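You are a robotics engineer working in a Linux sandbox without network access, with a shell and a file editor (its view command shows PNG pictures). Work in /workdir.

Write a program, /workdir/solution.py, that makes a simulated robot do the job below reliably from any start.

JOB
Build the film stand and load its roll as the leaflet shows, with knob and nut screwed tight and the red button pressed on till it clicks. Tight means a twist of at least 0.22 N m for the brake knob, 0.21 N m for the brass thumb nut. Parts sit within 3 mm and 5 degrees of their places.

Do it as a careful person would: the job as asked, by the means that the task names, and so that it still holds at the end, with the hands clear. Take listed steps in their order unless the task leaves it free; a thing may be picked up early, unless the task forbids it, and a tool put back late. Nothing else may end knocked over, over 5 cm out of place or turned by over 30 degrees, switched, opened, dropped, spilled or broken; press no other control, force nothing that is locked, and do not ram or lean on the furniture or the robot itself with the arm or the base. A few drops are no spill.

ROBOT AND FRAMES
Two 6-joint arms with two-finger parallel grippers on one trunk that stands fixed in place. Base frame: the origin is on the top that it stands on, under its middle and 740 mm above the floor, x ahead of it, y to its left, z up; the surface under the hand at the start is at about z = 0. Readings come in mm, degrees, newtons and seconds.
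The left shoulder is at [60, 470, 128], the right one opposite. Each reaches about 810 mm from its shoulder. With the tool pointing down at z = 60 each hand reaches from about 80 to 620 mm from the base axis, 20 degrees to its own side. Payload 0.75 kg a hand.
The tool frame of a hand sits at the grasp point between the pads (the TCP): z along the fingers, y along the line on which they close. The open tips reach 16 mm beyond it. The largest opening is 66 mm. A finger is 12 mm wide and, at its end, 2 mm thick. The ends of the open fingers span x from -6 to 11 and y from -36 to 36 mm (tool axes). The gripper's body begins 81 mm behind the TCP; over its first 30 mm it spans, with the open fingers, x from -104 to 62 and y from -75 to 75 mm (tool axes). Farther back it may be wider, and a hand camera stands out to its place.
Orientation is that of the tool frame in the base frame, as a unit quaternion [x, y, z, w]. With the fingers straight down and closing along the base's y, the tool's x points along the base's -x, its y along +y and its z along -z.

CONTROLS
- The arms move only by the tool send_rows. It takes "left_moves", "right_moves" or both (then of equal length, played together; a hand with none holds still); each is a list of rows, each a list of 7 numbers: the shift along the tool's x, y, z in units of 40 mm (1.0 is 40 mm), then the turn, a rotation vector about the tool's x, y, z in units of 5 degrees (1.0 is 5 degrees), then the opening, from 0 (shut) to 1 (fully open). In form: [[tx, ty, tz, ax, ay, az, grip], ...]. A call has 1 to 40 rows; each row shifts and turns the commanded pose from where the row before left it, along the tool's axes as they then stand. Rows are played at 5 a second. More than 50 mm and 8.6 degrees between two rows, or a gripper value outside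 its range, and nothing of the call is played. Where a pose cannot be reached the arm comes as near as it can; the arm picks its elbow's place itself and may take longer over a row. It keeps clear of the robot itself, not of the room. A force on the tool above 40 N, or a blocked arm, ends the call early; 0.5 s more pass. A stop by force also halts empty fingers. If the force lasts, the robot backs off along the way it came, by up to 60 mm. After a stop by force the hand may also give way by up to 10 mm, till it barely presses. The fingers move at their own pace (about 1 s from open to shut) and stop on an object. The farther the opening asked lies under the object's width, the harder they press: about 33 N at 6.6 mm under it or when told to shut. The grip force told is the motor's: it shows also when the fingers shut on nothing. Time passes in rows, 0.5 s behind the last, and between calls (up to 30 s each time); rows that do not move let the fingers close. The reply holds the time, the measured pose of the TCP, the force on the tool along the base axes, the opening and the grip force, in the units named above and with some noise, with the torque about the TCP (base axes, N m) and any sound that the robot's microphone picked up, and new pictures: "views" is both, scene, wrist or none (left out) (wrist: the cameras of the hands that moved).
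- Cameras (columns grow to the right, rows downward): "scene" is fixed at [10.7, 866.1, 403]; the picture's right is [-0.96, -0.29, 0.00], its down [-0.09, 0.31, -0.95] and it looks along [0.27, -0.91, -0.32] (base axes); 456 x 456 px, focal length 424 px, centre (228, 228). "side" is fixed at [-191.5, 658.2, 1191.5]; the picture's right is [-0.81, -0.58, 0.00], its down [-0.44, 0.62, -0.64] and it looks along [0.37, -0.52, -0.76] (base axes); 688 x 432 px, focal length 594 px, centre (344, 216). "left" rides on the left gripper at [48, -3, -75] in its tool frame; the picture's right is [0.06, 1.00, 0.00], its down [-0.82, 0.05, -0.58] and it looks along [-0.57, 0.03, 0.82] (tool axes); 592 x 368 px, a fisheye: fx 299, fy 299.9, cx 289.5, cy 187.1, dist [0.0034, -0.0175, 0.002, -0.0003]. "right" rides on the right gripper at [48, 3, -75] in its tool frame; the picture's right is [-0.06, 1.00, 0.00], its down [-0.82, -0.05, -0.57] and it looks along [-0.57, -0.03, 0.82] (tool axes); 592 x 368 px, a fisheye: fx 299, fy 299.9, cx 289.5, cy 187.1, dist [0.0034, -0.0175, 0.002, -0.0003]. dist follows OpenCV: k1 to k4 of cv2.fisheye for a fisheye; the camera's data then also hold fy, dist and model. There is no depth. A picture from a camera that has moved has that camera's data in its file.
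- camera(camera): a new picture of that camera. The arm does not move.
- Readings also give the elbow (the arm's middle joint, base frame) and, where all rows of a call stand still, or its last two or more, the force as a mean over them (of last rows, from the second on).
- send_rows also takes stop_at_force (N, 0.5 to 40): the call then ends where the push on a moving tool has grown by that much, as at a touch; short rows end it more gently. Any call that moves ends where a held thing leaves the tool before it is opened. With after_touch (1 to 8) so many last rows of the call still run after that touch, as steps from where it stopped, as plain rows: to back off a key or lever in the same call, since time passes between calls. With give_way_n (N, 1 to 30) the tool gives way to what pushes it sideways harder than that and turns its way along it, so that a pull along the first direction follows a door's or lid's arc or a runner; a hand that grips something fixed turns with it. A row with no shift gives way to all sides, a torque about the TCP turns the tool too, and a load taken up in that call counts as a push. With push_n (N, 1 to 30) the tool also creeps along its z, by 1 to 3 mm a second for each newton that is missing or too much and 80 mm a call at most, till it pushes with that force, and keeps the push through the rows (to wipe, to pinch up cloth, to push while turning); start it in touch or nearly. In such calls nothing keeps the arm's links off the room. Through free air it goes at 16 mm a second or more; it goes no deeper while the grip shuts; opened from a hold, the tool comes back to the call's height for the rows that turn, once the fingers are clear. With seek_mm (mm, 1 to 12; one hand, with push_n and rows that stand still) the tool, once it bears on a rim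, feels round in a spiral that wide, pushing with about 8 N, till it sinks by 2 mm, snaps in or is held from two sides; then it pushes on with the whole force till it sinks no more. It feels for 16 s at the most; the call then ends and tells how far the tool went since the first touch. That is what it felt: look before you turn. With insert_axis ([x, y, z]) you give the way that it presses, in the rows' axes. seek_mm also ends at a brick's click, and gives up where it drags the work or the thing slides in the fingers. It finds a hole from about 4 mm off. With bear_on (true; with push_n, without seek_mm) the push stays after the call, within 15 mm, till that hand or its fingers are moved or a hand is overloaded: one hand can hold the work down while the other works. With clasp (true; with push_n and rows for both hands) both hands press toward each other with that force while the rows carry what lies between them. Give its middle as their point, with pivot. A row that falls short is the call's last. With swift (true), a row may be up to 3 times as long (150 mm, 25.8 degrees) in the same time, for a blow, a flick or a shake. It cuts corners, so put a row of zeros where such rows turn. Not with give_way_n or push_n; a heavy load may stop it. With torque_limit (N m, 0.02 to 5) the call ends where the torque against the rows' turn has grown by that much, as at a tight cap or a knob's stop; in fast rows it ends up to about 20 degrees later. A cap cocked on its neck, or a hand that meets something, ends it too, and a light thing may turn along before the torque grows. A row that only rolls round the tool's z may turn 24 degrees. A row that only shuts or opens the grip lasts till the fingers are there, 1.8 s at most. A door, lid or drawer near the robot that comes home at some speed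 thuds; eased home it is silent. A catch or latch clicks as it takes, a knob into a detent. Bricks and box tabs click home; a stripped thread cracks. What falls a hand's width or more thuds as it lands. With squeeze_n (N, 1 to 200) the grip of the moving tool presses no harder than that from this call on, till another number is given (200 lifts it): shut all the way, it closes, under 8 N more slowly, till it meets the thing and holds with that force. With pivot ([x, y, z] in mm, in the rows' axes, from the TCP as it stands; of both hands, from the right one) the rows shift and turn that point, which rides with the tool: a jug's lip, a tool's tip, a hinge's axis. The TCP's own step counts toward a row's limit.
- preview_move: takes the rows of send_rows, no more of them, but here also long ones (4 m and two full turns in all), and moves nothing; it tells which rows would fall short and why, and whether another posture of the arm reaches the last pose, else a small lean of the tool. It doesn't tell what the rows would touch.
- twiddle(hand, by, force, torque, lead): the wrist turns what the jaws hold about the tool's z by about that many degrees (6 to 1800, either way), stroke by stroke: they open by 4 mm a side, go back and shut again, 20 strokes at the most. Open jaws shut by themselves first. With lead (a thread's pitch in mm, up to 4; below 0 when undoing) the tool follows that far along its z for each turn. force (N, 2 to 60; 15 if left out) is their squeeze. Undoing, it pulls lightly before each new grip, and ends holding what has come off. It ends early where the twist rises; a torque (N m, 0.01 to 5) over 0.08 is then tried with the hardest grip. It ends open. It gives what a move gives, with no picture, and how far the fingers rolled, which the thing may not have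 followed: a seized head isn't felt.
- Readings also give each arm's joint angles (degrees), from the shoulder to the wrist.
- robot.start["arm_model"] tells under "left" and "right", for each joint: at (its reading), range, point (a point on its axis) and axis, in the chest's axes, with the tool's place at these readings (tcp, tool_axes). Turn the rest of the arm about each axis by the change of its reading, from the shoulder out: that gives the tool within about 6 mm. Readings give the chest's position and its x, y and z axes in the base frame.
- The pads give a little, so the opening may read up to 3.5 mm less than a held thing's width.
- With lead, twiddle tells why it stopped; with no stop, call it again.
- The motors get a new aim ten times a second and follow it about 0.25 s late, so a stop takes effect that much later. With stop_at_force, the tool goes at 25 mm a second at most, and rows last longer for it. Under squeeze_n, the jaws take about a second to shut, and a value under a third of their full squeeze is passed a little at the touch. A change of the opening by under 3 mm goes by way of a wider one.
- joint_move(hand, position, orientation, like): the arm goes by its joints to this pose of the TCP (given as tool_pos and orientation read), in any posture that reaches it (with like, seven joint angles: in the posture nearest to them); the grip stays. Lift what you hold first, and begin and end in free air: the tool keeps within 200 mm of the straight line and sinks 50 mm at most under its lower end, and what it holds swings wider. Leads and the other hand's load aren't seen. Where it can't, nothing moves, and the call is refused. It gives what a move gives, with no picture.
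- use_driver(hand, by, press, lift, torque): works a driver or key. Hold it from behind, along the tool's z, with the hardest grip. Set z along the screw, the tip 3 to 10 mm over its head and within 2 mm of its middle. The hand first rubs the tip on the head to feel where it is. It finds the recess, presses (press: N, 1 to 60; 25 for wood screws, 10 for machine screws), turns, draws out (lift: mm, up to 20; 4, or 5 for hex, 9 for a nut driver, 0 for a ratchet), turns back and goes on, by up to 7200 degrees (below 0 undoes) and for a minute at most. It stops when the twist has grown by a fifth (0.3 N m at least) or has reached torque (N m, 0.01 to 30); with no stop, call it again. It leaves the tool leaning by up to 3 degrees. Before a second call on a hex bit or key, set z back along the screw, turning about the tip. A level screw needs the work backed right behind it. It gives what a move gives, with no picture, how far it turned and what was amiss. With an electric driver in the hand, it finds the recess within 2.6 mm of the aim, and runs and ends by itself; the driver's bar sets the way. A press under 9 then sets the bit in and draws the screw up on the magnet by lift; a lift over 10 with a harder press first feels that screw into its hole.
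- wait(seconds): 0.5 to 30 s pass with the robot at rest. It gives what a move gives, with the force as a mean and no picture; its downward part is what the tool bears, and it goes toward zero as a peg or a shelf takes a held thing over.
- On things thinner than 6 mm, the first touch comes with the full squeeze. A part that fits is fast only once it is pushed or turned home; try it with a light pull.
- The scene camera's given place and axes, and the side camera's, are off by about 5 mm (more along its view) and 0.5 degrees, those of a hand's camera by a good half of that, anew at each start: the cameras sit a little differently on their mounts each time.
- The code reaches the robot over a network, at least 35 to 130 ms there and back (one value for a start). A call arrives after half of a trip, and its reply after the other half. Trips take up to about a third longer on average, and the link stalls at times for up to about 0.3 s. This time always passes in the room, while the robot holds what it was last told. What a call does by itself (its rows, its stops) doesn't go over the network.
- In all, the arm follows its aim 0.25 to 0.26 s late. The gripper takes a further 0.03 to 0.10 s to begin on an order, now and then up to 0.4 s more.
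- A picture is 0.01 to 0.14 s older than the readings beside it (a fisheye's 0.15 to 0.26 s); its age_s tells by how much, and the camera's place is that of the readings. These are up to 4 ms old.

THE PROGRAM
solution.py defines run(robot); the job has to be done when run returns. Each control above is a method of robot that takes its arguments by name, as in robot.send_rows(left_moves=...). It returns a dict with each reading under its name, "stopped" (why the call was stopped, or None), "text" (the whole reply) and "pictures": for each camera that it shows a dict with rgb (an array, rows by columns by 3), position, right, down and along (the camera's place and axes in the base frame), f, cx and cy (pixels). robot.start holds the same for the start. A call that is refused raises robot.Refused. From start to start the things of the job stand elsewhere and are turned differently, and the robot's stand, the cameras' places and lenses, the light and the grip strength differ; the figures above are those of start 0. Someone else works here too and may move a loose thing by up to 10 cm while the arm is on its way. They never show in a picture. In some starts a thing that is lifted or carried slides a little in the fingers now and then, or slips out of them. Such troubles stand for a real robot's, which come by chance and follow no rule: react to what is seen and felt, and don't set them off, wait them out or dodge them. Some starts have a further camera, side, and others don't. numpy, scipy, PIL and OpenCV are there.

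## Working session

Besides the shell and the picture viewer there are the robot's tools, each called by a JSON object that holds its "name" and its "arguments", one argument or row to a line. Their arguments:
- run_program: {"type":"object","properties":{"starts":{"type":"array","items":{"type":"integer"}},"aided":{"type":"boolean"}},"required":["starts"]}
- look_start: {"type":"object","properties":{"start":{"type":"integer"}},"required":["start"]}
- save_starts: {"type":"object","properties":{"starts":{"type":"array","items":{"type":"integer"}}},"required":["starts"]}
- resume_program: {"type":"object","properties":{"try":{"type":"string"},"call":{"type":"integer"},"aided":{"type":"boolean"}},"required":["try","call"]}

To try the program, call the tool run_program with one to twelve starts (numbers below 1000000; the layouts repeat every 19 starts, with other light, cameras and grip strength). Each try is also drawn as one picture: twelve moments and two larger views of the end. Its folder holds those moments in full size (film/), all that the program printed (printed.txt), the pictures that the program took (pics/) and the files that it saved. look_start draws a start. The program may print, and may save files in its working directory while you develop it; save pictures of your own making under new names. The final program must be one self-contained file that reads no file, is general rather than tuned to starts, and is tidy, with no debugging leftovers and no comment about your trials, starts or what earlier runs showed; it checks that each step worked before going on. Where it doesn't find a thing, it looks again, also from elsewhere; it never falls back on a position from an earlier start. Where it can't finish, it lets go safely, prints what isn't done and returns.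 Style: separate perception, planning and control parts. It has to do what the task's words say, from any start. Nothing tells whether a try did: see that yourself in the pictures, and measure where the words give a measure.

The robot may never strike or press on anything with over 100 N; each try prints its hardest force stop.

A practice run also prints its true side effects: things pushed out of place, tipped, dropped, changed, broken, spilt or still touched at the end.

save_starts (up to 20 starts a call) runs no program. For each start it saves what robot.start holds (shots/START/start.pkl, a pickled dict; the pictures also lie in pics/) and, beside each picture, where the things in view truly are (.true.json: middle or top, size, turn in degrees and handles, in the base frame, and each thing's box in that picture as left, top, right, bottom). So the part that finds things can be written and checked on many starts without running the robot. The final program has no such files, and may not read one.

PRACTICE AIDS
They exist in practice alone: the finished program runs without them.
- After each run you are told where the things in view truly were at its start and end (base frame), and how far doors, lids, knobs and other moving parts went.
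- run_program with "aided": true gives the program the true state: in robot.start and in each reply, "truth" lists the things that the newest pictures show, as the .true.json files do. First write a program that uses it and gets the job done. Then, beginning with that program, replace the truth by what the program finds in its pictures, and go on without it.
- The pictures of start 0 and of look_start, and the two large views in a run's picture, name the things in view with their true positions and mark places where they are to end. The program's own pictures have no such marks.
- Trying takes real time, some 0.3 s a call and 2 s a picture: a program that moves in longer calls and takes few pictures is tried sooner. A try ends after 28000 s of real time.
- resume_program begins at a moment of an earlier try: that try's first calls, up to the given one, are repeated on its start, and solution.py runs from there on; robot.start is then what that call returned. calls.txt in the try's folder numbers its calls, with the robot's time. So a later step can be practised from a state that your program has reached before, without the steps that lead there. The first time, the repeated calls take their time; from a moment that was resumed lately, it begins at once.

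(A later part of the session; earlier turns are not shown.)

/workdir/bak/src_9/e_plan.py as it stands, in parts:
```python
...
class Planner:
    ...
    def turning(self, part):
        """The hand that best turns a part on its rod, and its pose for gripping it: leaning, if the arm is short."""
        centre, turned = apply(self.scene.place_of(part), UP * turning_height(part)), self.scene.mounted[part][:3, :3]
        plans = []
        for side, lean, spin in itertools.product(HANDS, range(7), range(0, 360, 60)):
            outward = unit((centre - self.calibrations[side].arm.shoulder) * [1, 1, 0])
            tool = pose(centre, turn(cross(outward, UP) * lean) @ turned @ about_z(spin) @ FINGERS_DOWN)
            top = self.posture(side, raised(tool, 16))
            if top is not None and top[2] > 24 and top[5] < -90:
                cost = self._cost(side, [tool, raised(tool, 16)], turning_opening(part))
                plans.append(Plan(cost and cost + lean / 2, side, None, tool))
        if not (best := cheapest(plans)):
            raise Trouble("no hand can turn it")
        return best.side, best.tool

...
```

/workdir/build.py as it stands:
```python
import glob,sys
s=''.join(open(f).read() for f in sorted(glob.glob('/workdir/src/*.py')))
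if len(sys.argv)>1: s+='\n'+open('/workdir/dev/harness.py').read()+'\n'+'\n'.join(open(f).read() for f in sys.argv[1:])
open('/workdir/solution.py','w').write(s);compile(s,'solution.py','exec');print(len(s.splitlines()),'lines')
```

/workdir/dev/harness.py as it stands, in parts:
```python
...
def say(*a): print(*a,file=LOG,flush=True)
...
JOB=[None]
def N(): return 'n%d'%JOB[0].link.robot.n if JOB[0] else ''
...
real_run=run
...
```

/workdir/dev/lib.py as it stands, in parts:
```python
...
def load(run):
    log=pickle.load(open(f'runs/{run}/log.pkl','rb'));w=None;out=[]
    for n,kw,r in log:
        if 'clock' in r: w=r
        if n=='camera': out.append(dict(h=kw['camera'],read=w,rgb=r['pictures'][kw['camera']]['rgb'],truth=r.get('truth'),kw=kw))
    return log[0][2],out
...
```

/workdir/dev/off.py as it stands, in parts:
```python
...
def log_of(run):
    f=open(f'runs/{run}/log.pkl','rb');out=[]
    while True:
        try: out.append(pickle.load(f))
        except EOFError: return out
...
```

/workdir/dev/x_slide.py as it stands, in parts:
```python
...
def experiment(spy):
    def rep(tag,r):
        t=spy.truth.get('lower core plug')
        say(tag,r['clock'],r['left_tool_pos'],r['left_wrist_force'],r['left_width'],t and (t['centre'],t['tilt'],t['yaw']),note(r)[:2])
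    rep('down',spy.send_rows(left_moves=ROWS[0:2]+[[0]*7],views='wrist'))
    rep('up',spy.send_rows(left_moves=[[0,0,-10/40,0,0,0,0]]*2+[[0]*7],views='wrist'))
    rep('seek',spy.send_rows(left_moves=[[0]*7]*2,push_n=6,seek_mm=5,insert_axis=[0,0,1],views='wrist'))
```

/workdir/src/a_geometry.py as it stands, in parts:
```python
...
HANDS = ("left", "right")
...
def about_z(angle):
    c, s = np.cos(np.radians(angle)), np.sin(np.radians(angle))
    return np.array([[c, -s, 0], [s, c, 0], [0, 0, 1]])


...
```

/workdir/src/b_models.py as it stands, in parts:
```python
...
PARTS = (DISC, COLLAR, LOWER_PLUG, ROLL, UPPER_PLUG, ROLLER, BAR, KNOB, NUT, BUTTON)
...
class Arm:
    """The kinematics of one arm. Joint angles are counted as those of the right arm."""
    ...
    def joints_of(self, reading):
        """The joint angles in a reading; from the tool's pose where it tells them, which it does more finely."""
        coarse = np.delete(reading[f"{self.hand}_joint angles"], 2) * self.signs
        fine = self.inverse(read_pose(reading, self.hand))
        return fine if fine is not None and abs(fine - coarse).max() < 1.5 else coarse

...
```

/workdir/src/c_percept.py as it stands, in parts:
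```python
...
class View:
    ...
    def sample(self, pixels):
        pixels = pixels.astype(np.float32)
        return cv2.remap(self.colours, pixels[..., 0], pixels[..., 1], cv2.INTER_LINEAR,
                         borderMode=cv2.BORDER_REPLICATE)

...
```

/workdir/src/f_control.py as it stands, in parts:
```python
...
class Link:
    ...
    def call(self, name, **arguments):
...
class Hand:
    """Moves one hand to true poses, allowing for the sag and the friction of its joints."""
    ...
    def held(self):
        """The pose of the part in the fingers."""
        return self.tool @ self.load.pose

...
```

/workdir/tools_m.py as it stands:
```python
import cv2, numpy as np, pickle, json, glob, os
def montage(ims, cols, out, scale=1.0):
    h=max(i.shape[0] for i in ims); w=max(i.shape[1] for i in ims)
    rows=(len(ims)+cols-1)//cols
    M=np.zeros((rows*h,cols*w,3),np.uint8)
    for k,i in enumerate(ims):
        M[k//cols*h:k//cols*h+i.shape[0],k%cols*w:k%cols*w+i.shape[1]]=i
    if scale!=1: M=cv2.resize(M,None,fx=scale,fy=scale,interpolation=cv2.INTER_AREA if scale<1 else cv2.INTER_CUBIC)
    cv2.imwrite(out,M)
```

```bash
cd /workdir && cp bak/src_9/e_plan.py src/e_plan.py && sed -i 's/itertools.product(HANDS, range(7), range(0, 360, 60))/itertools.product(HANDS, range(11), range(0, 360, 60))/' src/e_plan.py && cat dev/none.py; cat > dev/x_drop.py <<'E'
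# practice only: let go of parts in mid-carry, to exercise the recovery
import random
def experiment(spy):
    rnd=random.Random(int(abs(spy.start['left_tool_pos'][0])*1000+abs(spy.start['right_tool_pos'][1])*10))
    chosen=set(rnd.sample(range(10),3))|{rnd.choice((7,8,9))}
    todo={PARTS[k] for k in chosen}
    say('DROPS',[p.name for p in todo])
    travel=Hand.travel
    def dropping(s,route):
        if s.load and s.load.part in todo:
            todo.discard(s.load.part)
            corners=[s.joints,*route]
            fine=np.concatenate([np.linspace(a,b,30) for a,b in zip(corners,corners[1:])])
            k=rnd.randrange(1,len(fine)-1)
            travel(s,[fine[j] for j in range(29,k,30)]+[fine[k]])
            say('DROP',N(),s.load.part.name,s.held[:3,3]-JOB[0].scene.stand[:3,3])
            side=s.side+'_moves'
            spy.send_rows(**{side:[[0,0,0,0,0,0,min(1,(s.load.width+6)/66)]]*3})
            s.link.call('send_rows',**{side:[[0,0,0,0,0,0,0]]*6})
        travel(s,route)
    Hand.travel=dropping
    real_run(spy)
E
python3 build.py dev/none.py
```

```text
2443 lines
```

{"name": "run_program", "arguments": {
  "starts": [56,37,55,30],
  "aided": true
}}

```text
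start 56: the program ran to its end; ended at 1223 s after 638 calls; force stops 0; side effects: none; picture: runs/038_start56/film.png
truly, at the start (base frame, mm): brake disc middle [276.0, 337.0, 13.0], turned -22.0 degrees; lower core plug middle [520.0, 317.0, 24.0], turned 172.0 degrees; bundling film roll middle [430.0, -145.0, 52.0], turned 87.0 degrees; upper core plug middle [378.0, -346.0, 18.0], turned -113.0 degrees; collar middle [194.0, -73.0, 8.0], turned 164.0 degrees; guide roller middle [511.0, -155.0, 56.0], turned 41.0 degrees; bridge bar middle [260.0, 83.0, 17.0], turned 75.0 degrees; brake knob middle [372.0, 349.0, 18.0], turned -52.0 degrees; brass thumb nut middle [240.0, -176.0, 20.0], turned 175.0 degrees; film catch button middle [254.0, 180.0, 21.0], turned -110.0 degrees; film stand base middle [403.0, 0.0, 82.0], turned -90.0 degrees; film stand board middle [383.0, 0.0, 13.0], turned -90.0 degrees; film stand leaflet middle [643.0, 0.0, 133.0], turned -90.0 degrees
truly, at the end (base frame, mm): brake disc middle [413.0, 42.0, 30.0], turned -154.0 degrees; lower core plug middle [413.0, 43.0, 45.0], turned 128.0 degrees; bundling film roll middle [413.0, 42.0, 82.0], turned 97.0 degrees; upper core plug middle [413.0, 43.0, 119.0], turned 38.0 degrees; collar middle [407.0, -37.0, 34.0], turned 141.0 degrees; guide roller middle [407.0, -37.0, 86.0], turned 55.0 degrees; bridge bar middle [410.0, 4.0, 137.0], turned 85.0 degrees; brake knob middle [414.0, 43.0, 153.0], turned -9.0 degrees; brass thumb nut middle [407.0, -37.0, 150.0], turned 124.0 degrees; film catch button middle [364.0, -68.0, 61.0], turned -176.0 degrees; folded teal t-shirt middle [270.0, 770.0, 31.0], turned -89.0 degrees; folded teal t-shirt middle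 [273.0, 774.0, 10.0], turned -91.0 degrees
brake knob: the pose is out of reach
brake knob: tightened with a twist of 0.31 N m
brass thumb nut: tightened with a twist of 0.29 N m
The film stand is built and loaded.

start 37: the program ran to its end; ended at 1180 s after 649 calls; force stops 0; side effects: none; picture: runs/038_start37/film.png
truly, at the start (base frame, mm): brake disc middle [276.0, 337.0, 13.0], turned -22.0 degrees; lower core plug middle [520.0, 317.0, 24.0], turned 172.0 degrees; bundling film roll middle [430.0, -145.0, 52.0], turned 87.0 degrees; upper core plug middle [378.0, -346.0, 18.0], turned -113.0 degrees; collar middle [194.0, -73.0, 8.0], turned 164.0 degrees; guide roller middle [511.0, -155.0, 56.0], turned 41.0 degrees; bridge bar middle [260.0, 83.0, 17.0], turned 75.0 degrees; brake knob middle [372.0, 349.0, 18.0], turned -52.0 degrees; brass thumb nut middle [240.0, -176.0, 20.0], turned 175.0 degrees; film catch button middle [254.0, 180.0, 21.0], turned -110.0 degrees; film stand base middle [403.0, 0.0, 82.0], turned -90.0 degrees; film stand board middle [383.0, 0.0, 13.0], turned -90.0 degrees; film stand leaflet middle [643.0, 0.0, 133.0], turned -90.0 degrees
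truly, at the end (base frame, mm): brake disc middle [406.0, 40.0, 30.0], turned -159.0 degrees; lower core plug middle [406.0, 40.0, 45.0], turned 125.0 degrees; bundling film roll middle [406.0, 40.0, 82.0], turned 101.0 degrees; upper core plug middle [406.0, 41.0, 119.0], turned 44.0 degrees; collar middle [405.0, -40.0, 34.0], turned 147.0 degrees; guide roller middle [404.0, -40.0, 86.0], turned 56.0 degrees; bridge bar middle [405.0, 1.0, 137.0], turned 89.0 degrees; brake knob middle [406.0, 41.0, 153.0], turned 96.0 degrees; brass thumb nut middle [404.0, -39.0, 150.0], turned 166.0 degrees; film catch button middle [364.0, -73.0, 61.0], turned -97.0 degrees; folded teal t-shirt middle [270.0, 770.0, 31.0], turned -89.0 degrees; folded teal t-shirt middle [273.0, 774.0, 10.0], turned -91.0 degrees
brake knob: it does not show in the fingers
brake knob: the fingers did not close on it
brake knob: tightened with a twist of 0.31 N m
brass thumb nut: tightened with a twist of 0.49 N m
The film stand is built and loaded.

start 55: the program ran to its end; ended at 1086 s after 581 calls; force stops 0; side effects: none; picture: runs/038_start55/film.png
truly, at the start (base frame, mm): brake disc middle [547.0, 254.0, 11.0], turned 9.0 degrees; lower core plug middle [410.0, 252.0, 24.0], turned 178.0 degrees; bundling film roll middle [465.0, -172.0, 52.0], turned 73.0 degrees; upper core plug middle [550.0, -268.0, 18.0], turned -66.0 degrees; collar middle [446.0, -245.0, 20.0], turned 101.0 degrees; guide roller middle [327.0, 190.0, 56.0], turned 6.0 degrees; bridge bar middle [382.0, -211.0, 17.0], turned 84.0 degrees; brake knob middle [286.0, 99.0, 23.0], turned 149.0 degrees; brass thumb nut middle [486.0, -346.0, 8.0], turned -167.0 degrees; film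 catch button middle [244.0, 274.0, 21.0], turned -152.0 degrees; film stand base middle [403.0, 0.0, 82.0], turned -90.0 degrees; film stand board middle [383.0, 0.0, 13.0], turned -90.0 degrees; film stand leaflet middle [643.0, 0.0, 133.0], turned -90.0 degrees
truly, at the end (base frame, mm): brake disc middle [403.0, 40.0, 30.0], turned 52.0 degrees; lower core plug middle [403.0, 40.0, 45.0], turned -179.0 degrees; bundling film roll middle [403.0, 39.0, 82.0], turned 26.0 degrees; upper core plug middle [402.0, 40.0, 119.0], turned -17.0 degrees; collar middle [403.0, -40.0, 34.0], turned 113.0 degrees; guide roller middle [402.0, -40.0, 86.0], turned -54.0 degrees; bridge bar middle [402.0, 1.0, 137.0], turned 90.0 degrees; brake knob middle [403.0, 40.0, 153.0], turned 76.0 degrees; brass thumb nut middle [402.0, -40.0, 150.0], turned 158.0 degrees; film catch button middle [362.0, -75.0, 61.0], turned 59.0 degrees
film roll: it does not show in the fingers
brake knob: tightened with a twist of 0.30 N m
brass thumb nut: tightened with a twist of 0.32 N m
The film stand is built and loaded.

start 30: the program ran to its end; ended at 1009 s after 541 calls; force stops 0; side effects: none; picture: runs/038_start30/film.png
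truly, at the start (base frame, mm): brake disc middle [104.0, 85.0, 4.0], turned 53.0 degrees; lower core plug middle [155.0, 305.0, 24.0], turned 82.0 degrees; bundling film roll middle [283.0, -403.0, 28.0], turned -8.0 degrees; upper core plug middle [159.0, -288.0, 25.0], turned -138.0 degrees; collar middle [410.0, -198.0, 20.0], turned 25.0 degrees; guide roller middle [396.0, 51.0, 56.0], turned 24.0 degrees; bridge bar middle [123.0, -100.0, 14.0], turned 109.0 degrees; brake knob middle [255.0, 297.0, 23.0], turned -56.0 degrees; brass thumb nut middle [357.0, -132.0, 20.0], turned -109.0 degrees; film catch button middle [217.0, 185.0, 21.0], turned -109.0 degrees; film stand base middle [303.0, 0.0, 82.0], turned -90.0 degrees; film stand board middle [283.0, 0.0, 13.0], turned -90.0 degrees; film stand leaflet middle [545.0, 18.0, 133.0], turned -90.0 degrees
truly, at the end (base frame, mm): brake disc middle [302.0, 40.0, 30.0], turned -20.0 degrees; lower core plug middle [303.0, 41.0, 45.0], turned 80.0 degrees; bundling film roll middle [303.0, 40.0, 82.0], turned -146.0 degrees; upper core plug middle [302.0, 40.0, 119.0], turned 146.0 degrees; collar middle [302.0, -39.0, 34.0], turned -6.0 degrees; guide roller middle [303.0, -40.0, 86.0], turned 70.0 degrees; bridge bar middle [303.0, 1.0, 137.0], turned 91.0 degrees; brake knob middle [303.0, 41.0, 153.0], turned -178.0 degrees; brass thumb nut middle [303.0, -39.0, 150.0], turned 12.0 degrees; film catch button middle [263.0, -74.0, 61.0], turned 113.0 degrees; folded teal t-shirt middle [170.0, 770.0, 31.0], turned -89.0 degrees; folded teal t-shirt middle [173.0, 774.0, 10.0], turned -91.0 degrees
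brake knob: tightened with a twist of 0.30 N m
brass thumb nut: tightened with a twist of 0.30 N m
The film stand is built and loaded.
```

```bash
cd /workdir && grep -n "STAND MOVED\|RECOVER" runs/038_start56/trace.txt runs/038_start37/trace.txt; awk '/advance brake knob/{f=1} /advance brass/{f=0} f' runs/038_start56/trace.txt | cut -c1-150 | head -150
```

```text
runs/038_start56/trace.txt:142:RECOVER n366 <run_path>.Trouble: the pose is out of reach
runs/038_start56/trace.txt:144:   find_pushed_stand n371 STAND MOVED [ 9.5 -0.2  0.  -0.   0.  -4.3]
runs/038_start37/trace.txt:90:RECOVER n229 <run_path>.Trouble: it does not show in the fingers
runs/038_start37/trace.txt:129:RECOVER n319 <run_path>.Trouble: the fingers did not close on it
CP 204 advance brake knob t 423.2 cpu 110 00:51:55
   plan left b-48 h25 c5.0 
   close_in n208 REPLAN brake knob [387.4 343.6  17.9] t91 true ([372.0, 349.0, 18.0], 90, -52.0)
CP 208 advance brake knob t 434.0 cpu 111 00:52:04
   find_parts n214 brake knob [387.1 344.1  19.1] t90
   plan left b-48 h21 c5.2 
   close_in n217 REPLAN brake knob [387.3 343.3  17.8] t91 true ([372.0, 349.0, 18.0], 90, -52.0)
CP 217 advance brake knob t 460.8 cpu 121 00:52:32
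   find_parts n223 brake knob [387.  344.   19.2] t90
   plan left b36 h23 c5.4 
   close_in n226 REPLAN brake knob [386.1 341.9  17.5] t91 true ([372.0, 349.0, 18.0], 90, -52.0)
CP 226 advance brake knob t 489.7 cpu 132 00:53:00
   find_parts n232 brake knob [386.6 344.1  19.4] t89
   plan left b36 h23 c6.1 
   close_in n235 REPLAN brake knob [386.2 341.8  17.5] t91 true ([372.0, 349.0, 18.0], 90, -52.0)
CP 235 advance brake knob t 518.9 cpu 144 00:53:30
   find_parts n241 brake knob [386.7 344.1  19.5] t89
   plan left b-48 h21 c7.3 
   close_in n244 REPLAN brake knob [387.3 342.6  18.1] t91 true ([372.0, 349.0, 18.0], 90, -52.0)
CP 244 advance brake knob t 547.8 cpu 157 00:54:00
   find_parts n250 brake knob [387.1 344.1  19.4] t89
   plan left b90 h23 c7.6 
   close_in n253 ok brake knob [387.5 343.7  18.5] t91 true ([372.0, 349.0, 18.0], 90, -52.0)
   grip n257 w 40.9/43.0 miss [-0.2 -0.1  0.5]
   fit_load n262 0.91 b89 h24 moved [-0.6 -0.4 -0.8 -0.3  0.5 -0.5] true ([403.0, 42.0, 175.0], 1, 90.0)
   settle n268 miss [-0.4 -1.3  1. ]
   bear_down n270 8 z 169.0 F [-2.7  1.   4.7]
   fit_load n272 0.86 b89 h24 moved [-0.2 -0.3 -0.6 -0.6  0.2 -0.1] true ([402.0, 41.0, 160.0], 0, 90.0)
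   set_on n272 True off [-1.  -1.4  6.1] tilt 0.1 F [-1.7  0.1  5.3]
   release n272 [-1.  -1.4  6.1] [-1.7  0.1  5.3]
CP 275 advance brake knob t 613.8 cpu 170 00:55:10
   find_on_rod n277 [-0.6 -1.4  5.9 29.9] true ([402.0, 41.0, 160.0], 0, 90.0)
CP 277 advance brake knob t 614.9 cpu 170 00:55:12
   find_on_rod n281 [ 0.2  0.9  6.3 30.2] true ([402.0, 41.0, 160.0], 0, 90.0)
   settle n284 miss [ 0.1  0.4 -1.8]
   set_opening n285 w 35.6 at [  0.4  40.7 169.4]
   twist_on n287 0.00 q6 -133 w 35.6 at [  0.6  41.  169.3] Fz 0
   twist_on n289 -0.01 q6 158 w 35.3 at [ -1.4  40.3 165.9] Fz 13
   find_on_rod n295 [ 0.1  1.   5.4 34.5] true ([402.0, 41.0, 159.0], 0, 154.0)
   settle n298 miss [-0.3 -0.1  1.1]
   set_opening n299 w 35.6 at [  0.   40.4 171.7]
   twist_on n301 0.04 q6 -139 w 35.6 at [ -0.   40.7 171.8] Fz 10
   twist_on n303 0.01 q6 158 w 35.6 at [ -0.7  39.8 168.3] Fz 6
   find_on_rod n309 [ 0.3  0.8  4.6 33. ] true ([402.0, 40.0, 158.0], 0, -147.0)
   settle n313 miss [-0.1  0.3  1. ]
   set_opening n314 w 36.0 at [ -0.1  40.1 172.2]
   twist_on n316 0.02 q6 -137 w 36.0 at [ -0.8  41.3 171.7] Fz 14
   twist_on n318 -0.02 q6 158 w 35.6 at [ -1.6  39.2 168.8] Fz 7
   find_on_rod n324 [ 0.3  0.9  3.6 32.9] true ([402.0, 40.0, 157.0], 0, -87.0)
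   settle n328 miss [0.4 0.5 1. ]
   set_opening n329 w 35.6 at [ -0.8  40.3 174. ]
   twist_on n331 0.06 q6 -137 w 35.6 at [ -1.   40.6 174.1] Fz 3
   twist_on n333 0.01 q6 159 w 35.6 at [ -1.7  38.8 171. ] Fz -0
   find_on_rod n339 [ 0.1  1.2  2.4 32.1] true ([403.0, 40.0, 156.0], 0, -28.0)
   settle n344 miss [ 0.3 -0.3  2. ]
   set_opening n345 w 35.6 at [ -0.7  39.7 173.8]
   twist_on n347 -0.01 q6 -137 w 35.6 at [ -0.8  40.  173.9] Fz 8
   twist_on n349 0.04 q6 158 w 35.6 at [ -0.1  38.8 170.7] Fz 1
   find_on_rod n355 [ 0.5  1.   1.5 32.7] true ([404.0, 41.0, 155.0], 0, 32.0)
   settle n359 miss [ 0.3 -0.3  2.3]
   set_opening n360 w 35.6 at [ -0.5  37.7 178.6]
   twist_on n362 0.02 q6 -137 w 35.6 at [ -1.2  38.7 178.2] Fz 11
   twist_on n364 0.02 q6 158 w 35.6 at [  9.3  40.2 174.2] Fz 3
RECOVER n366 <run_path>.Trouble: the pose is out of reach
CP 369 advance brake knob t 775.2 cpu 172 00:59:00
   find_pushed_stand n371 STAND MOVED [ 9.5 -0.2  0.  -0.   0.  -4.3]
   find_on_rod n371 [ -0.9   0.1   0.1 -20.2] true ([414.0, 43.0, 154.0], 0, 95.0)
CP 371 advance brake knob t 776.3 cpu 172 00:59:02
   find_on_rod n376 [-0.2  1.3  0.6 39.6] true ([414.0, 43.0, 154.0], 0, 95.0)
   settle n378 miss [ 0.6 -0.1 -2.1]
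   set_opening n379 w 36.3 at [  2.5  40.  168. ]
   twist_on n381 0.10 q6 -138 w 36.0 at [  2.2  39.9 168.3] Fz 6
   twist_on n382 0.01 q6 -133 w 36.3 at [  1.8  39.9 167.9] Fz 12
   twist_on n383 0.10 q6 -128 w 36.3 at [  1.3  39.5 168. ] Fz -0
   twist_on n384 0.09 q6 -123 w 36.3 at [  0.9  39.5 167.9] Fz 6
   twist_on n385 0.06 q6 -118 w 36.3 at [  0.6  39.6 167.8] Fz 5
   twist_on n386 0.02 q6 -113 w 36.3 at [  0.2  39.6 168. ] Fz 1
   twist_on n387 0.04 q6 -108 w 36.6 at [ -0.2  39.7 167.9] Fz 2
   twist_on n389 0.07 q6 158 w 35.6 at [  5.2  42.5 162.2] Fz -0
   find_on_rod n395 [ -0.2   1.1  -0.5 -20.7] true ([414.0, 43.0, 153.0], 0, 155.0)
   settle n400 miss [ 1.5 -0.7 -0.1]
   set_opening n401 w 36.3 at [  3.   39.1 170.1]
   twist_on n403 0.03 q6 -137 w 36.3 at [  2.5  39.1 170.2] Fz 0
   [404 send_rows stopped: stopped in row 17 (left hand): the torque grew by the amount asked; the commanded pose is now the measured one heard: None]
   twist_on n407 0.24 q6 5 w 35.6 at [ -2.7  47.1 167.4] Fz 9
   find_on_rod n413 [ 0.8  1.2 -1.8 13.4] true ([414.0, 43.0, 153.0], 0, 9.0)
   settle n414 miss [ 0.8  0.3 -2. ]
   set_opening n415 w 36.6 at [  3.9  42.8 167.3]
   twist_on n417 0.24 q6 -112 w 36.6 at [  3.7  43.  167.3] Fz 13
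   twist_on n418 0.29 q6 -107 w 36.6 at [  3.7  42.5 167.5] Fz -0
   twist_on n419 0.34 q6 -102 w 36.6 at [  3.6  42.4 167.5] Fz -0
   twist_on n420 0.35 q6 -97 w 36.6 at [  3.4  42.3 167.4] Fz 10
CP 423 advance brake knob t 865.5 cpu 173 01:01:08
   find_on_rod n425 [ 1.3  0.6 -2.6 55.1] true ([414.0, 43.0, 153.0], 0, -9.0)
```

```bash
cd /workdir && cat > tmp/t2.py <<'E'
exec(open('dev/off.py').read())
for run in sys.argv[1:]:
    log=log_of(run);last=None
    for n,(name,kw,r) in enumerate(log):
        for t in r.get('truth') or []:
            if t['name']=='film stand base':
                v=(tuple(t['centre'][:2]),t['yaw'])
                if v!=last: print(run,n,v);last=v
E
python3 tmp/t2.py 038_start56 038_start37
```

```text
038_start56 0 ((403.0, 0.0), -90.0)
038_start56 152 ((403.0, 1.0), -90.0)
038_start56 155 ((403.0, 0.0), -90.0)
038_start56 179 ((402.0, 0.0), -90.0)
038_start56 256 ((403.0, 0.0), -90.0)
038_start56 271 ((403.0, 1.0), -90.0)
038_start56 302 ((403.0, 0.0), -90.0)
038_start56 314 ((403.0, 1.0), -90.0)
038_start56 317 ((403.0, 0.0), -90.0)
038_start56 348 ((404.0, 1.0), -90.0)
038_start56 363 ((410.0, 3.0), -95.0)
038_start56 379 ((410.0, 4.0), -95.0)
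038_start56 384 ((410.0, 3.0), -95.0)
038_start56 388 ((411.0, 3.0), -95.0)
038_start56 390 ((410.0, 3.0), -95.0)
038_start56 404 ((411.0, 3.0), -95.0)
038_start56 523 ((410.0, 3.0), -95.0)
038_start37 0 ((403.0, 0.0), -90.0)
038_start37 275 ((404.0, 0.0), -90.0)
038_start37 306 ((405.0, 1.0), -91.0)
```

```bash
cd /workdir && cat > tmp/t3.py <<'E'
exec(open('dev/off.py').read())
run=sys.argv[1];log=log_of(run);side=sys.argv[4] if len(sys.argv)>4 else 'left'
arm=Arm(side,log[0][2])
for n in range(int(sys.argv[2]),int(sys.argv[3])):
    name,kw,r=log[n]
    if 'clock' not in r: print(n,name);continue
    rows=kw.get(side+'_moves');s=''
    if rows: s='%d rows sum %s'%(len(rows),(np.array(rows)[:,:6].sum(0)*[40,40,40,5,5,5]).round(1))
    T={t['name']:t for t in r.get('truth') or []}
    print(n,name[:9],s,{k:v for k,v in kw.items() if k not in(side+'_moves','orientation','like','hand','camera')},'pos',r[side+'_tool_pos'],'q',arm.joints_of(r).round(1),'F',r[side+'_wrist_force'],'w',r[side+'_width'],[l for l in r['text'].splitlines() if 'short' in l or 'reach' in l][:1])
E
python3 tmp/t3.py 038_start56 338 372; python3 -c "
import pickle;s=pickle.load(open('shots/1000/start.pkl','rb'));print(s['arm_model']['left']['range'])"
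```

```text
338 wait  {'seconds': 0.5} pos [413.2, 50.7, 184.8] q [ -48.9   48.4   21.7   -3.   109.2 -140.9] F [3.3, -4.4, 3.3] w 60.7 []
339 camera
340 send_rows 5 rows sum [-1.4 -0.1  3.2  0.5  0.6  0.2] {} pos [409.8, 53.0, 166.1] q [ -48.9   45.2   31.6   -3.   104.  -140.8] F [1.3, -2.1, -2.9] w 60.7 []
341 send_rows 5 rows sum [-0.2  0.2  0.9 -0.3 -0.3 -0.1] {} pos [409.0, 52.2, 164.5] q [ -49.1   44.9   32.6   -3.   103.2 -141.3] F [-0.3, 0.8, -6.6] w 60.7 []
342 send_rows 5 rows sum [-0.2  0.2  1.9 -0.3 -0.3  0.2] {} pos [410.7, 53.2, 167.6] q [ -48.8   45.9   30.1   -3.   105.  -140.7] F [-2.6, 4.6, -4.2] w 60.7 []
343 send_rows 5 rows sum [ 1.2 -0.7 -2.8  0.4  0.5 -0.1] {} pos [411.8, 51.9, 172.4] q [ -48.8   46.2   28.6   -3.2  105.5 -140.9] F [-4.6, 4.8, -4.4] w 60.7 []
344 send_rows 5 rows sum [ 0.5 -0.8 -0.9  0.3  0.2 -0.1] {} pos [412.1, 49.9, 175.5] q [ -49.    45.8   28.6   -3.   104.8 -141.1] F [-8.7, 10.2, -7.1] w 60.7 []
345 send_rows 3 rows sum [0. 0. 0. 0. 0. 0.] {} pos [410.5, 48.7, 176.7] q [ -49.2   45.7   28.5   -2.9  104.9 -141. ] F [1.9, -2.2, 2.2] w 35.6 []
346 send_rows 2 rows sum [ 0.8  2.8 11.4 -0.9 -1.3  0.2] {} pos [410.7, 48.4, 177.1] q [ -49.2   46.3   27.4   -2.9  105.6 -141.1] F [-11.9, 14.3, 0.7] w 35.6 []
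347 send_rows 4 rows sum [0. 0. 0. 0. 0. 5.] {} pos [410.0, 48.9, 176.8] q [ -49.3   45.7   28.6   -2.8  105.  -136.7] F [1.9, -1.9, 8.1] w 35.6 []
348 send_rows 21 rows sum [  0.    0.    0.    0.    0.  289.7] {'torque_limit': 0.14} pos [414.2, 51.5, 173.8] q [-48.8  46.1  28.4  -2.8 105.  153.1] F [-9.8, 12.3, 0.6] w 35.6 []
349 send_rows 4 rows sum [0. 0. 0. 0. 0. 5.] {} pos [413.9, 51.3, 173.6] q [-48.8  46.2  28.3  -2.9 105.1 158.3] F [-5.7, 7.8, 1.0] w 35.6 []
350 joint_mov  {'position': [413.5807002122158, 51.40414268980419, 186.76921781523112]} pos [414.1, 51.1, 173.6] q [-48.8  46.4  28.   -2.9 105.3 158.4] F [-0.7, 1.4, -0.4] w 35.6 []
351 send_rows 3 rows sum [0. 0. 0. 0. 0. 0.] {} pos [414.0, 51.1, 173.8] q [-48.8  46.3  27.9  -2.9 105.3 158.3] F [-3.8, 4.4, -3.6] w 60.7 []
352 send_rows 3 rows sum [ 0.7  0.4 -6.8  0.2 -0.3  0.3] {} pos [414.7, 50.1, 182.8] q [-48.8  48.   23.   -2.9 108.1 158.2] F [4.4, -5.1, 2.8] w 60.7 []
353 send_rows 15 rows sum [   0.    0.    0.    0.    0. -300.] {} pos [414.6, 49.7, 180.1] q [ -48.8   51.2   17.2   -3.   111.6 -141.5] F [6.4, -7.6, 1.9] w 60.7 []
354 wait  {'seconds': 0.5} pos [414.6, 50.2, 179.4] q [ -48.8   50.8   18.1   -3.   111.2 -141.4] F [6.4, -7.7, 2.1] w 60.7 []
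355 camera
356 send_rows 5 rows sum [-0.7 -0.8  2.7  0.3  0.6  0.2] {} pos [412.4, 50.7, 171.9] q [ -48.9   46.2   28.7   -3.   105.  -141.5] F [-5.4, 6.0, -5.8] w 60.7 []
357 send_rows 5 rows sum [-0.   0.5  1.9 -0.4 -0.3  0.1] {} pos [412.0, 50.9, 175.3] q [ -48.8   46.7   27.    -3.5  106.2 -141.4] F [-7.5, 8.0, -5.2] w 60.7 []
358 send_rows 5 rows sum [ 0.5 -1.2  1.7  0.1 -0.1 -0. ] {} pos [415.3, 49.0, 171.0] q [ -48.7   48.4   24.6   -3.2  106.9 -141.4] F [-5.4, 6.6, -5.0] w 60.7 []
359 send_rows 5 rows sum [ 0.1  0.1 -2.4  0.2  0.3  0. ] {} pos [414.4, 49.0, 176.3] q [ -48.8   46.8   26.7   -3.3  105.6 -141.5] F [-11.1, 11.6, -6.2] w 60.7 []
360 send_rows 3 rows sum [0. 0. 0. 0. 0. 0.] {} pos [412.5, 46.1, 181.9] q [ -49.2   47.    25.1   -3.1  106.3 -141.5] F [-7.0, 6.3, 0.0] w 35.6 []
361 send_rows 2 rows sum [ 3.5  2.8  5.2 -0.2 -0.4  0.2] {} pos [412.0, 46.6, 181.7] q [ -49.2   46.5   26.2   -3.1  105.7 -141.5] F [-3.5, 4.3, 3.8] w 35.6 []
362 send_rows 4 rows sum [0. 0. 0. 0. 0. 5.] {} pos [411.4, 46.8, 181.5] q [ -49.2   46.3   26.5   -3.1  105.7 -137.1] F [6.1, -6.3, 11.3] w 35.6 []
363 send_rows 35 rows sum [  0.    0.    0.    0.    0.  290.1] {'torque_limit': 0.14} pos [425.0, 54.0, 177.3] q [-47.9  47.5  25.   -2.4 105.8 153. ] F [7.9, -4.3, 2.8] w 35.6 []
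364 send_rows 4 rows sum [0. 0. 0. 0. 0. 5.] {} pos [424.7, 53.7, 177.2] q [-47.9  47.6  24.8  -2.6 106.  158.1] F [7.9, -4.8, 2.6] w 35.6 []
365 joint_mov  {'position': [424.2923610275696, 53.91132298703032, 190.550656210002]} pos [424.8, 53.5, 175.5] q [-47.9  48.3  23.9  -2.6 106.5 158.1] F [2.4, -3.1, -0.9] w 35.6 []
366 send_rows 3 rows sum [0. 0. 0. 0. 0. 0.] {} pos [424.7, 53.4, 175.8] q [-47.9  48.2  24.1  -2.7 106.4 158. ] F [5.3, -5.9, 0.4] w 60.7 []
367 send_rows 3 rows sum [0. 0. 0. 0. 0. 0.] {} pos [424.7, 53.5, 175.9] q [-47.9  48.1  24.1  -2.7 106.4 158.2] F [5.1, -4.9, 1.2] w 65.7 []
368 joint_mov  {'position': [424.2987355936298, 53.70392527780131, 189.26864668789082]} pos [424.4, 53.8, 175.8] q [-47.9  47.8  24.8  -2.7 106.1 158.2] F [6.8, -8.2, 3.4] w 65.7 []
369 send_rows 2 rows sum [ 0.2  0.  -1.5  0.2 -0.3  0.1] {} pos [424.7, 52.8, 176.7] q [-47.9  49.1  22.1  -2.7 107.5 158. ] F [4.3, -4.5, 0.2] w 65.7 []
370 wait  {'seconds': 0.5} pos [424.7, 52.9, 176.7] q [-47.9  49.   22.2  -2.7 107.5 158. ] F [3.3, -4.2, 0.1] w 65.7 []
371 camera
[[-175.0, 175.0], [-104.0, 70.0], [0.0, 0.0], [2.0, 178.0], [-175.0, 175.0], [-105.0, 126.0], [-175.0, 175.0]]
```

```bash
cd /workdir && cat > tmp/t4.py <<'E'
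exec(open('dev/off.py').read())
for run in sys.argv[1:]:
    log=log_of(run);arms={s:Arm(s,log[0][2]) for s in HANDS};prev=None
    for n,(name,kw,r) in enumerate(log):
        if 'torque_limit' in kw:
            side='left' if 'left_moves' in kw else 'right';a=arms[side];q0,q1=a.joints_of(prev),a.joints_of(r)
            t=about_z(q0[0])[:,1];rad=about_z(q0[0])[:,0]
            d=np.subtract(r[side+'_tool_pos'],prev[side+'_tool_pos']);F0,F1=np.array(prev[side+'_wrist_force']),np.array(r[side+'_wrist_force'])
            st=lambda r:next(((*x['centre'][:2],x['yaw']) for x in r.get('truth') or [] if x['name']=='film stand base'),None)
            print(run[4:],n,side[0],'roll %3.0f'%(q1[5]-q0[5]),'q3 %.0f'%q0[2],'rad %5.1f tan %5.1f z %5.1f'%(d@rad,d@t,d[2]),'dq',(q1-q0)[:5].round(1),'Ft %5.1f>%5.1f Fr %5.1f>%5.1f'%(F0@t,F1@t,F0@rad,F1@rad),st(r),'STOP' if r['stopped'] else '')
        if 'clock' in r: prev=r
E
python3 tmp/t4.py 038_start56 038_start37 038_start55 038_start30 | cut -c1-170
```

```text
start56 288 l roll 286 q3 32 rad  -0.2 tan   0.5 z  -3.0 dq [ 0.1  0.4 -0.2 -0.   0.3] Ft  -0.3> -0.7 Fr -16.1> -3.6 (403.0, 1.0, -90.0) 
start56 302 l roll 292 q3 31 rad   0.1 tan   1.9 z  -3.5 dq [ 0.2  0.2  0.3  0.  -0.2] Ft  -1.1>  0.3 Fr   5.0> 16.6 (403.0, 0.0, -90.0) 
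start56 317 l roll 290 q3 31 rad   1.2 tan   2.3 z  -2.6 dq [ 0.2  1.2 -1.7  0.   1. ] Ft   0.1>  0.1 Fr  17.5>-18.2 (403.0, 0.0, -90.0) 
start56 332 l roll 290 q3 29 rad  -0.0 tan   3.5 z  -3.2 dq [ 0.4 -0.2  1.1  0.  -0.7] Ft   0.2>  0.9 Fr  -5.8>  1.4 (403.0, 0.0, -90.0) 
start56 348 l roll 290 q3 29 rad   0.8 tan   4.9 z  -3.0 dq [ 0.5  0.4 -0.2  0.   0. ] Ft   0.2>  0.6 Fr   2.7>-15.7 (404.0, 1.0, -90.0) 
start56 363 l roll 290 q3 26 rad   3.4 tan  15.0 z  -4.2 dq [ 1.3  1.2 -1.5  0.7  0.2] Ft   0.5>  3.2 Fr   8.8>  8.4 (410.0, 3.0, -95.0) 
start56 388 l roll 261 q3 39 rad   1.5 tan   3.8 z  -5.8 dq [ 0.3  0.4  0.4  0.3 -0.6] Ft  -0.8> -0.2 Fr -10.6> 17.6 (411.0, 3.0, -95.0) 
start56 404 l roll 139 q3 39 rad  -5.4 tan   1.9 z  -1.7 dq [ 0.2  0.2 -0.1  0.1  1.7] Ft   0.2> -0.5 Fr -11.5> -4.2 (411.0, 3.0, -95.0) STOP
start56 479 r roll 270 q3 28 rad   0.3 tan   2.5 z  -1.7 dq [ 0.2 -0.8  1.9  0.1 -1.4] Ft   1.4>  1.1 Fr  -2.1> 12.0 (411.0, 3.0, -95.0) 
start56 494 r roll 290 q3 32 rad   0.1 tan   1.0 z  -2.9 dq [ 0.1  0.7 -0.8 -0.   0.6] Ft   0.2> -0.3 Fr  -6.9>  2.5 (411.0, 3.0, -95.0) 
start56 510 r roll 291 q3 33 rad   0.4 tan  -0.5 z  -2.3 dq [-0.1  1.5 -2.3  0.   1.7] Ft   0.1> -0.5 Fr  22.4> 14.0 (411.0, 3.0, -95.0) 
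start56 540 r roll 285 q3 30 rad   0.3 tan   0.3 z  -2.1 dq [ 0.   0.2  0.1 -0.  -0.1] Ft   0.1>  0.5 Fr  16.2> 21.2 (410.0, 3.0, -95.0) 
start56 556 r roll 290 q3 32 rad   0.4 tan  -1.2 z  -2.5 dq [-0.1  0.7 -0.8  0.   0.6] Ft   0.4> -0.6 Fr -15.6> 19.4 (410.0, 3.0, -95.0) 
start56 570 r roll 291 q3 29 rad  -0.2 tan   2.0 z  -2.2 dq [ 0.2 -0.5  1.3  0.  -0.9] Ft   0.7> -0.8 Fr  -2.9>  2.5 (410.0, 3.0, -95.0) 
start56 583 r roll 290 q3 28 rad   0.3 tan  -0.8 z  -2.2 dq [-0.1  0.   0.4 -0.  -0.3] Ft  -0.0> -0.4 Fr -20.4>-21.4 (410.0, 3.0, -95.0) 
start56 599 r roll 105 q3 31 rad   1.3 tan   0.0 z  -0.8 dq [-0.   0.5 -0.8  0.   0.2] Ft  -0.5>  0.3 Fr  17.7>  3.5 (410.0, 3.0, -95.0) STOP
start37 278 l roll 256 q3 32 rad  -0.0 tan  -1.8 z  -2.5 dq [-0.2  0.6 -0.6 -0.1  0.5] Ft  -0.8> -0.2 Fr  -9.6>-11.3 (404.0, 0.0, -90.0) 
start37 291 l roll 291 q3 30 rad   0.1 tan   0.9 z  -3.1 dq [ 0.1  0.3 -0.  -0.1  0.1] Ft  -0.4>  0.5 Fr   3.2>  8.9 (404.0, 0.0, -90.0) 
start37 306 l roll 280 q3 26 rad   1.3 tan   6.5 z  -3.6 dq [ 0.5 -0.2  1.1  0.5 -1. ] Ft  -0.5>  0.2 Fr -12.9>  6.8 (405.0, 1.0, -91.0) 
start37 339 l roll 251 q3 38 rad   1.1 tan   1.1 z  -3.9 dq [ 0.2  0.4 -0.1 -0.2 -0.2] Ft  -0.9> -0.3 Fr   4.3>-15.9 (405.0, 1.0, -91.0) 
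start37 362 l roll 251 q3 39 rad   0.6 tan   1.2 z  -3.6 dq [-0.   0.6 -0.4  0.4  0.2] Ft   0.6> -0.5 Fr   0.5> 15.9 (405.0, 1.0, -91.0) 
start37 387 l roll 230 q3 40 rad   0.8 tan   0.3 z  -5.0 dq [-0.   0.3  0.4  0.1 -0.5] Ft  -1.6>  0.7 Fr  -6.1> 13.8 (405.0, 1.0, -91.0) 
start37 410 l roll 256 q3 40 rad   1.0 tan   1.5 z  -3.8 dq [ 0.1  0.6 -0.4  0.3  0.1] Ft   1.0>  0.7 Fr   0.7>-11.4 (405.0, 1.0, -91.0) 
start37 430 l roll 164 q3 39 rad  -1.5 tan   4.8 z  -3.3 dq [ 0.5 -0.2  1.   0.1 -0.3] Ft  -0.1>  0.4 Fr -20.0> 10.4 (405.0, 1.0, -91.0) STOP
start37 511 r roll 274 q3 35 rad   0.3 tan  -1.4 z  -1.6 dq [-0.2  0.2 -0.1  0.   0. ] Ft   0.3> -0.7 Fr -14.4> 18.0 (405.0, 1.0, -91.0) 
start37 525 r roll 290 q3 33 rad  -0.3 tan   0.2 z  -1.9 dq [ 0.1  0.1  0.1 -0.1  0. ] Ft  -0.2> -0.9 Fr  -0.9> -8.6 (405.0, 1.0, -91.0) 
start37 541 r roll 290 q3 34 rad   0.0 tan  -0.4 z  -1.9 dq [ 0.1 -0.2  0.8 -0.3 -0.6] Ft  -1.4> -1.1 Fr -22.3>  3.6 (405.0, 1.0, -91.0) 
start37 555 r roll 290 q3 32 rad   0.1 tan   1.4 z  -2.0 dq [ 0.1  0.   0.3  0.1 -0.2] Ft   0.5>  0.3 Fr -14.3> 14.6 (405.0, 1.0, -91.0) 
start37 570 r roll 291 q3 32 rad   0.1 tan   2.0 z  -2.0 dq [ 0.2  0.1  0.2  0.  -0.1] Ft   0.6>  0.4 Fr  19.6>-24.4 (405.0, 1.0, -91.0) 
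start37 584 r roll 290 q3 31 rad   0.3 tan   0.5 z  -1.8 dq [ 0.  -0.2  0.7  0.  -0.6] Ft  -0.9> -0.0 Fr  19.5>-21.7 (405.0, 1.0, -91.0) 
start37 597 r roll 290 q3 33 rad  -0.1 tan   0.9 z  -2.1 dq [ 0.  -0.6  1.5  0.1 -1.1] Ft   0.6> -0.4 Fr -22.1> 23.0 (405.0, 1.0, -91.0) 
start37 611 r roll  94 q3 33 rad  -1.0 tan   0.1 z  -0.6 dq [ 0.   0.   0.  -0.   0.3] Ft   0.8> -0.2 Fr  15.6>  3.5 (405.0, 1.0, -91.0) STOP
start55 277 l roll 304 q3 35 rad  -0.1 tan  -0.1 z  -1.5 dq [-0.1  0.2 -0.1  0.2  0.1] Ft  -0.3> -0.7 Fr -16.5> 18.3 (403.0, 0.0, -90.0) 
start55 293 l roll 290 q3 35 rad  -0.0 tan  -1.6 z  -1.6 dq [-0.1  0.6 -0.8 -0.1  0.7] Ft  -0.1> -0.2 Fr -14.1>-21.0 (403.0, 0.0, -90.0) 
start55 309 l roll 291 q3 34 rad  -0.7 tan   0.8 z  -2.0 dq [ 0.1 -0.1  0.5 -0.1 -0.2] Ft   0.3>  0.1 Fr  16.7> 17.1 (403.0, 0.0, -90.0) 
start55 323 l roll 290 q3 35 rad  -0.2 tan  -0.7 z  -1.4 dq [-0.   0.2 -0.1 -0.1  0.1] Ft  -0.3> -1.1 Fr   1.5> 19.0 (403.0, 0.0, -90.0) 
start55 336 l roll 291 q3 33 rad   0.1 tan   0.1 z  -1.1 dq [ 0.  -0.1  0.5 -0.  -0.4] Ft  -0.3>  0.8 Fr -21.4> 13.9 (403.0, 0.0, -90.0) 
start55 349 l roll 291 q3 33 rad  -0.3 tan  -0.1 z  -1.2 dq [ 0.  -0.1  0.4 -0.1 -0.2] Ft   1.0> -0.5 Fr  14.8>-18.5 (403.0, 0.0, -90.0) 
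start55 365 l roll 290 q3 35 rad  -0.3 tan  -0.9 z  -1.6 dq [-0.   0.2 -0.  -0.2  0.1] Ft  -0.1> -1.1 Fr  -7.2>-11.9 (403.0, 0.0, -90.0) 
start55 379 l roll 104 q3 34 rad   1.1 tan   0.0 z  -0.2 dq [ 0.1  0.   0.  -0.2 -0.3] Ft   0.5> -0.2 Fr  10.1> 24.1 (403.0, 1.0, -90.0) STOP
start55 445 r roll 278 q3 34 rad   0.1 tan  -0.9 z  -1.8 dq [-0.1 -0.1  0.5 -0.1 -0.4] Ft  -0.3> -0.1 Fr  -5.0>-17.7 (403.0, 0.0, -90.0) 
start55 459 r roll 290 q3 35 rad   0.4 tan  -0.6 z  -2.0 dq [-0.1  0.4 -0.3 -0.   0.2] Ft   0.4> -0.2 Fr -19.3>-18.2 (403.0, 0.0, -90.0) 
start55 473 r roll 290 q3 34 rad   0.1 tan   1.3 z  -2.6 dq [ 0.1  0.1  0.4  0.1 -0.3] Ft  -0.5>  0.2 Fr -14.9> 19.7 (403.0, 0.0, -90.0) 
start55 489 r roll 290 q3 36 rad   0.4 tan   0.6 z  -1.7 dq [ 0.1  0.5 -0.6 -0.   0.4] Ft  -0.4>  0.6 Fr   9.1>-18.2 (403.0, 0.0, -90.0) 
start55 505 r roll 290 q3 35 rad  -0.0 tan  -0.4 z  -2.2 dq [-0.   0.   0.4 -0.  -0.3] Ft  -0.6> -0.5 Fr   7.8>-16.0 (403.0, 0.0, -90.0) 
start55 517 r roll 290 q3 35 rad  -0.1 tan   0.0 z  -1.9 dq [ 0.   0.4 -0.3 -0.1  0.3] Ft   0.0>  0.0 Fr -18.5> 16.9 (403.0, 0.0, -90.0) 
start55 531 r roll 291 q3 35 rad   0.0 tan  -0.4 z  -2.4 dq [ 0.  -0.1  0.7 -0.2 -0.5] Ft   0.1>  0.6 Fr   5.6> 20.7 (403.0, 0.0, -90.0) 
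start55 544 r roll  68 q3 35 rad  -0.6 tan   0.1 z  -0.5 dq [-0.  -0.   0.2  0.   0.1] Ft   0.3>  0.2 Fr -15.4> 16.2 (403.0, 0.0, -90.0) STOP
start30 255 l roll 257 q3 59 rad   0.3 tan  -0.3 z  -0.9 dq [ 0.   0.   0.1 -0.1 -0.2] Ft  -0.3>  0.1 Fr  -5.1>  6.2 (303.0, 0.0, -90.0) 
start30 268 l roll 290 q3 59 rad   0.1 tan  -0.3 z  -1.3 dq [-0.1  0.2 -0.1  0.2  0.1] Ft  -0.6>  0.3 Fr  -3.2> -0.9 (303.0, 0.0, -90.0) 
start30 281 l roll 290 q3 59 rad  -0.0 tan  -1.0 z  -1.1 dq [-0.1  0.3 -0.2 -0.1  0.3] Ft  -0.4> -0.4 Fr   6.3>  8.9 (303.0, 0.0, -90.0) 
start30 294 l roll 291 q3 59 rad   0.1 tan  -0.5 z  -1.1 dq [-0.   0.   0.1 -0.1 -0.2] Ft  -0.5> -0.2 Fr  -1.8> 11.3 (303.0, 0.0, -90.0) 
start30 308 l roll 290 q3 59 rad  -0.0 tan  -0.2 z  -1.3 dq [-0.   0.1  0.  -0.1 -0. ] Ft   0.1>  0.0 Fr   1.7> 11.6 (303.0, 0.0, -90.0) 
start30 321 l roll 290 q3 59 rad   0.1 tan  -0.3 z  -1.1 dq [-0.   0.2 -0.  -0.1  0.1] Ft  -0.9> -0.5 Fr  -0.9>  3.2 (303.0, 1.0, -90.0) 
start30 334 l roll 290 q3 59 rad  -0.3 tan  -0.3 z  -0.9 dq [-0.   0.   0.1 -0.  -0. ] Ft  -0.8> -1.0 Fr  -8.6>-12.6 (303.0, 1.0, -90.0) 
start30 347 l roll 161 q3 59 rad   0.8 tan  -0.7 z  -0.9 dq [ 0.   0.1 -0.1 -0.2 -0.1] Ft  -0.2> -0.1 Fr  -3.7>  6.1 (303.0, 1.0, -90.0) STOP
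start30 394 r roll 269 q3 61 rad   0.3 tan   1.1 z  -1.3 dq [ 0.   0.1  0.2  0.2 -0.2] Ft   0.4> -0.2 Fr  -8.1> -0.6 (303.0, 1.0, -90.0) 
start30 406 r roll 290 q3 62 rad   0.0 tan   0.6 z  -1.7 dq [ 0.1  0.1  0.2 -0.1 -0.2] Ft   0.2> -0.3 Fr  -4.4> -8.7 (303.0, 1.0, -90.0) 
start30 419 r roll 290 q3 62 rad   0.0 tan  -0.2 z  -1.5 dq [-0.1  0.1  0.1  0.1 -0.1] Ft   0.0> -0.9 Fr  -4.6>  1.8 (303.0, 1.0, -90.0) 
start30 431 r roll 291 q3 62 rad  -0.1 tan  -0.5 z  -1.3 dq [-0.   0.   0.2 -0.1 -0.2] Ft  -0.3>  0.2 Fr  -3.7> -2.0 (303.0, 1.0, -90.0) 
start30 443 r roll 290 q3 62 rad   0.1 tan   0.4 z  -1.6 dq [ 0.1  0.2 -0.  -0.2  0. ] Ft  -0.3>  0.0 Fr  -7.9> -8.4 (303.0, 1.0, -90.0) 
start30 456 r roll 290 q3 62 rad  -0.1 tan  -0.4 z  -1.3 dq [-0.   0.1  0.1 -0.1 -0. ] Ft  -0.2> -0.2 Fr   7.1>  7.1 (303.0, 1.0, -90.0) 
start30 472 r roll 291 q3 62 rad   0.0 tan   0.6 z  -1.3 dq [ 0.1  0.1  0.  -0.2 -0. ] Ft  -0.0> -0.1 Fr   7.2> -2.5 (303.0, 0.0, -90.0) 
start30 484 r roll  79 q3 62 rad  -1.0 tan  -1.0 z  -0.3 dq [-0.1 -0.   0.1  0.1  0.2] Ft   0.3>  0.1 Fr  -4.9> -8.3 (303.0, 0.0, -90.0) STOP
```

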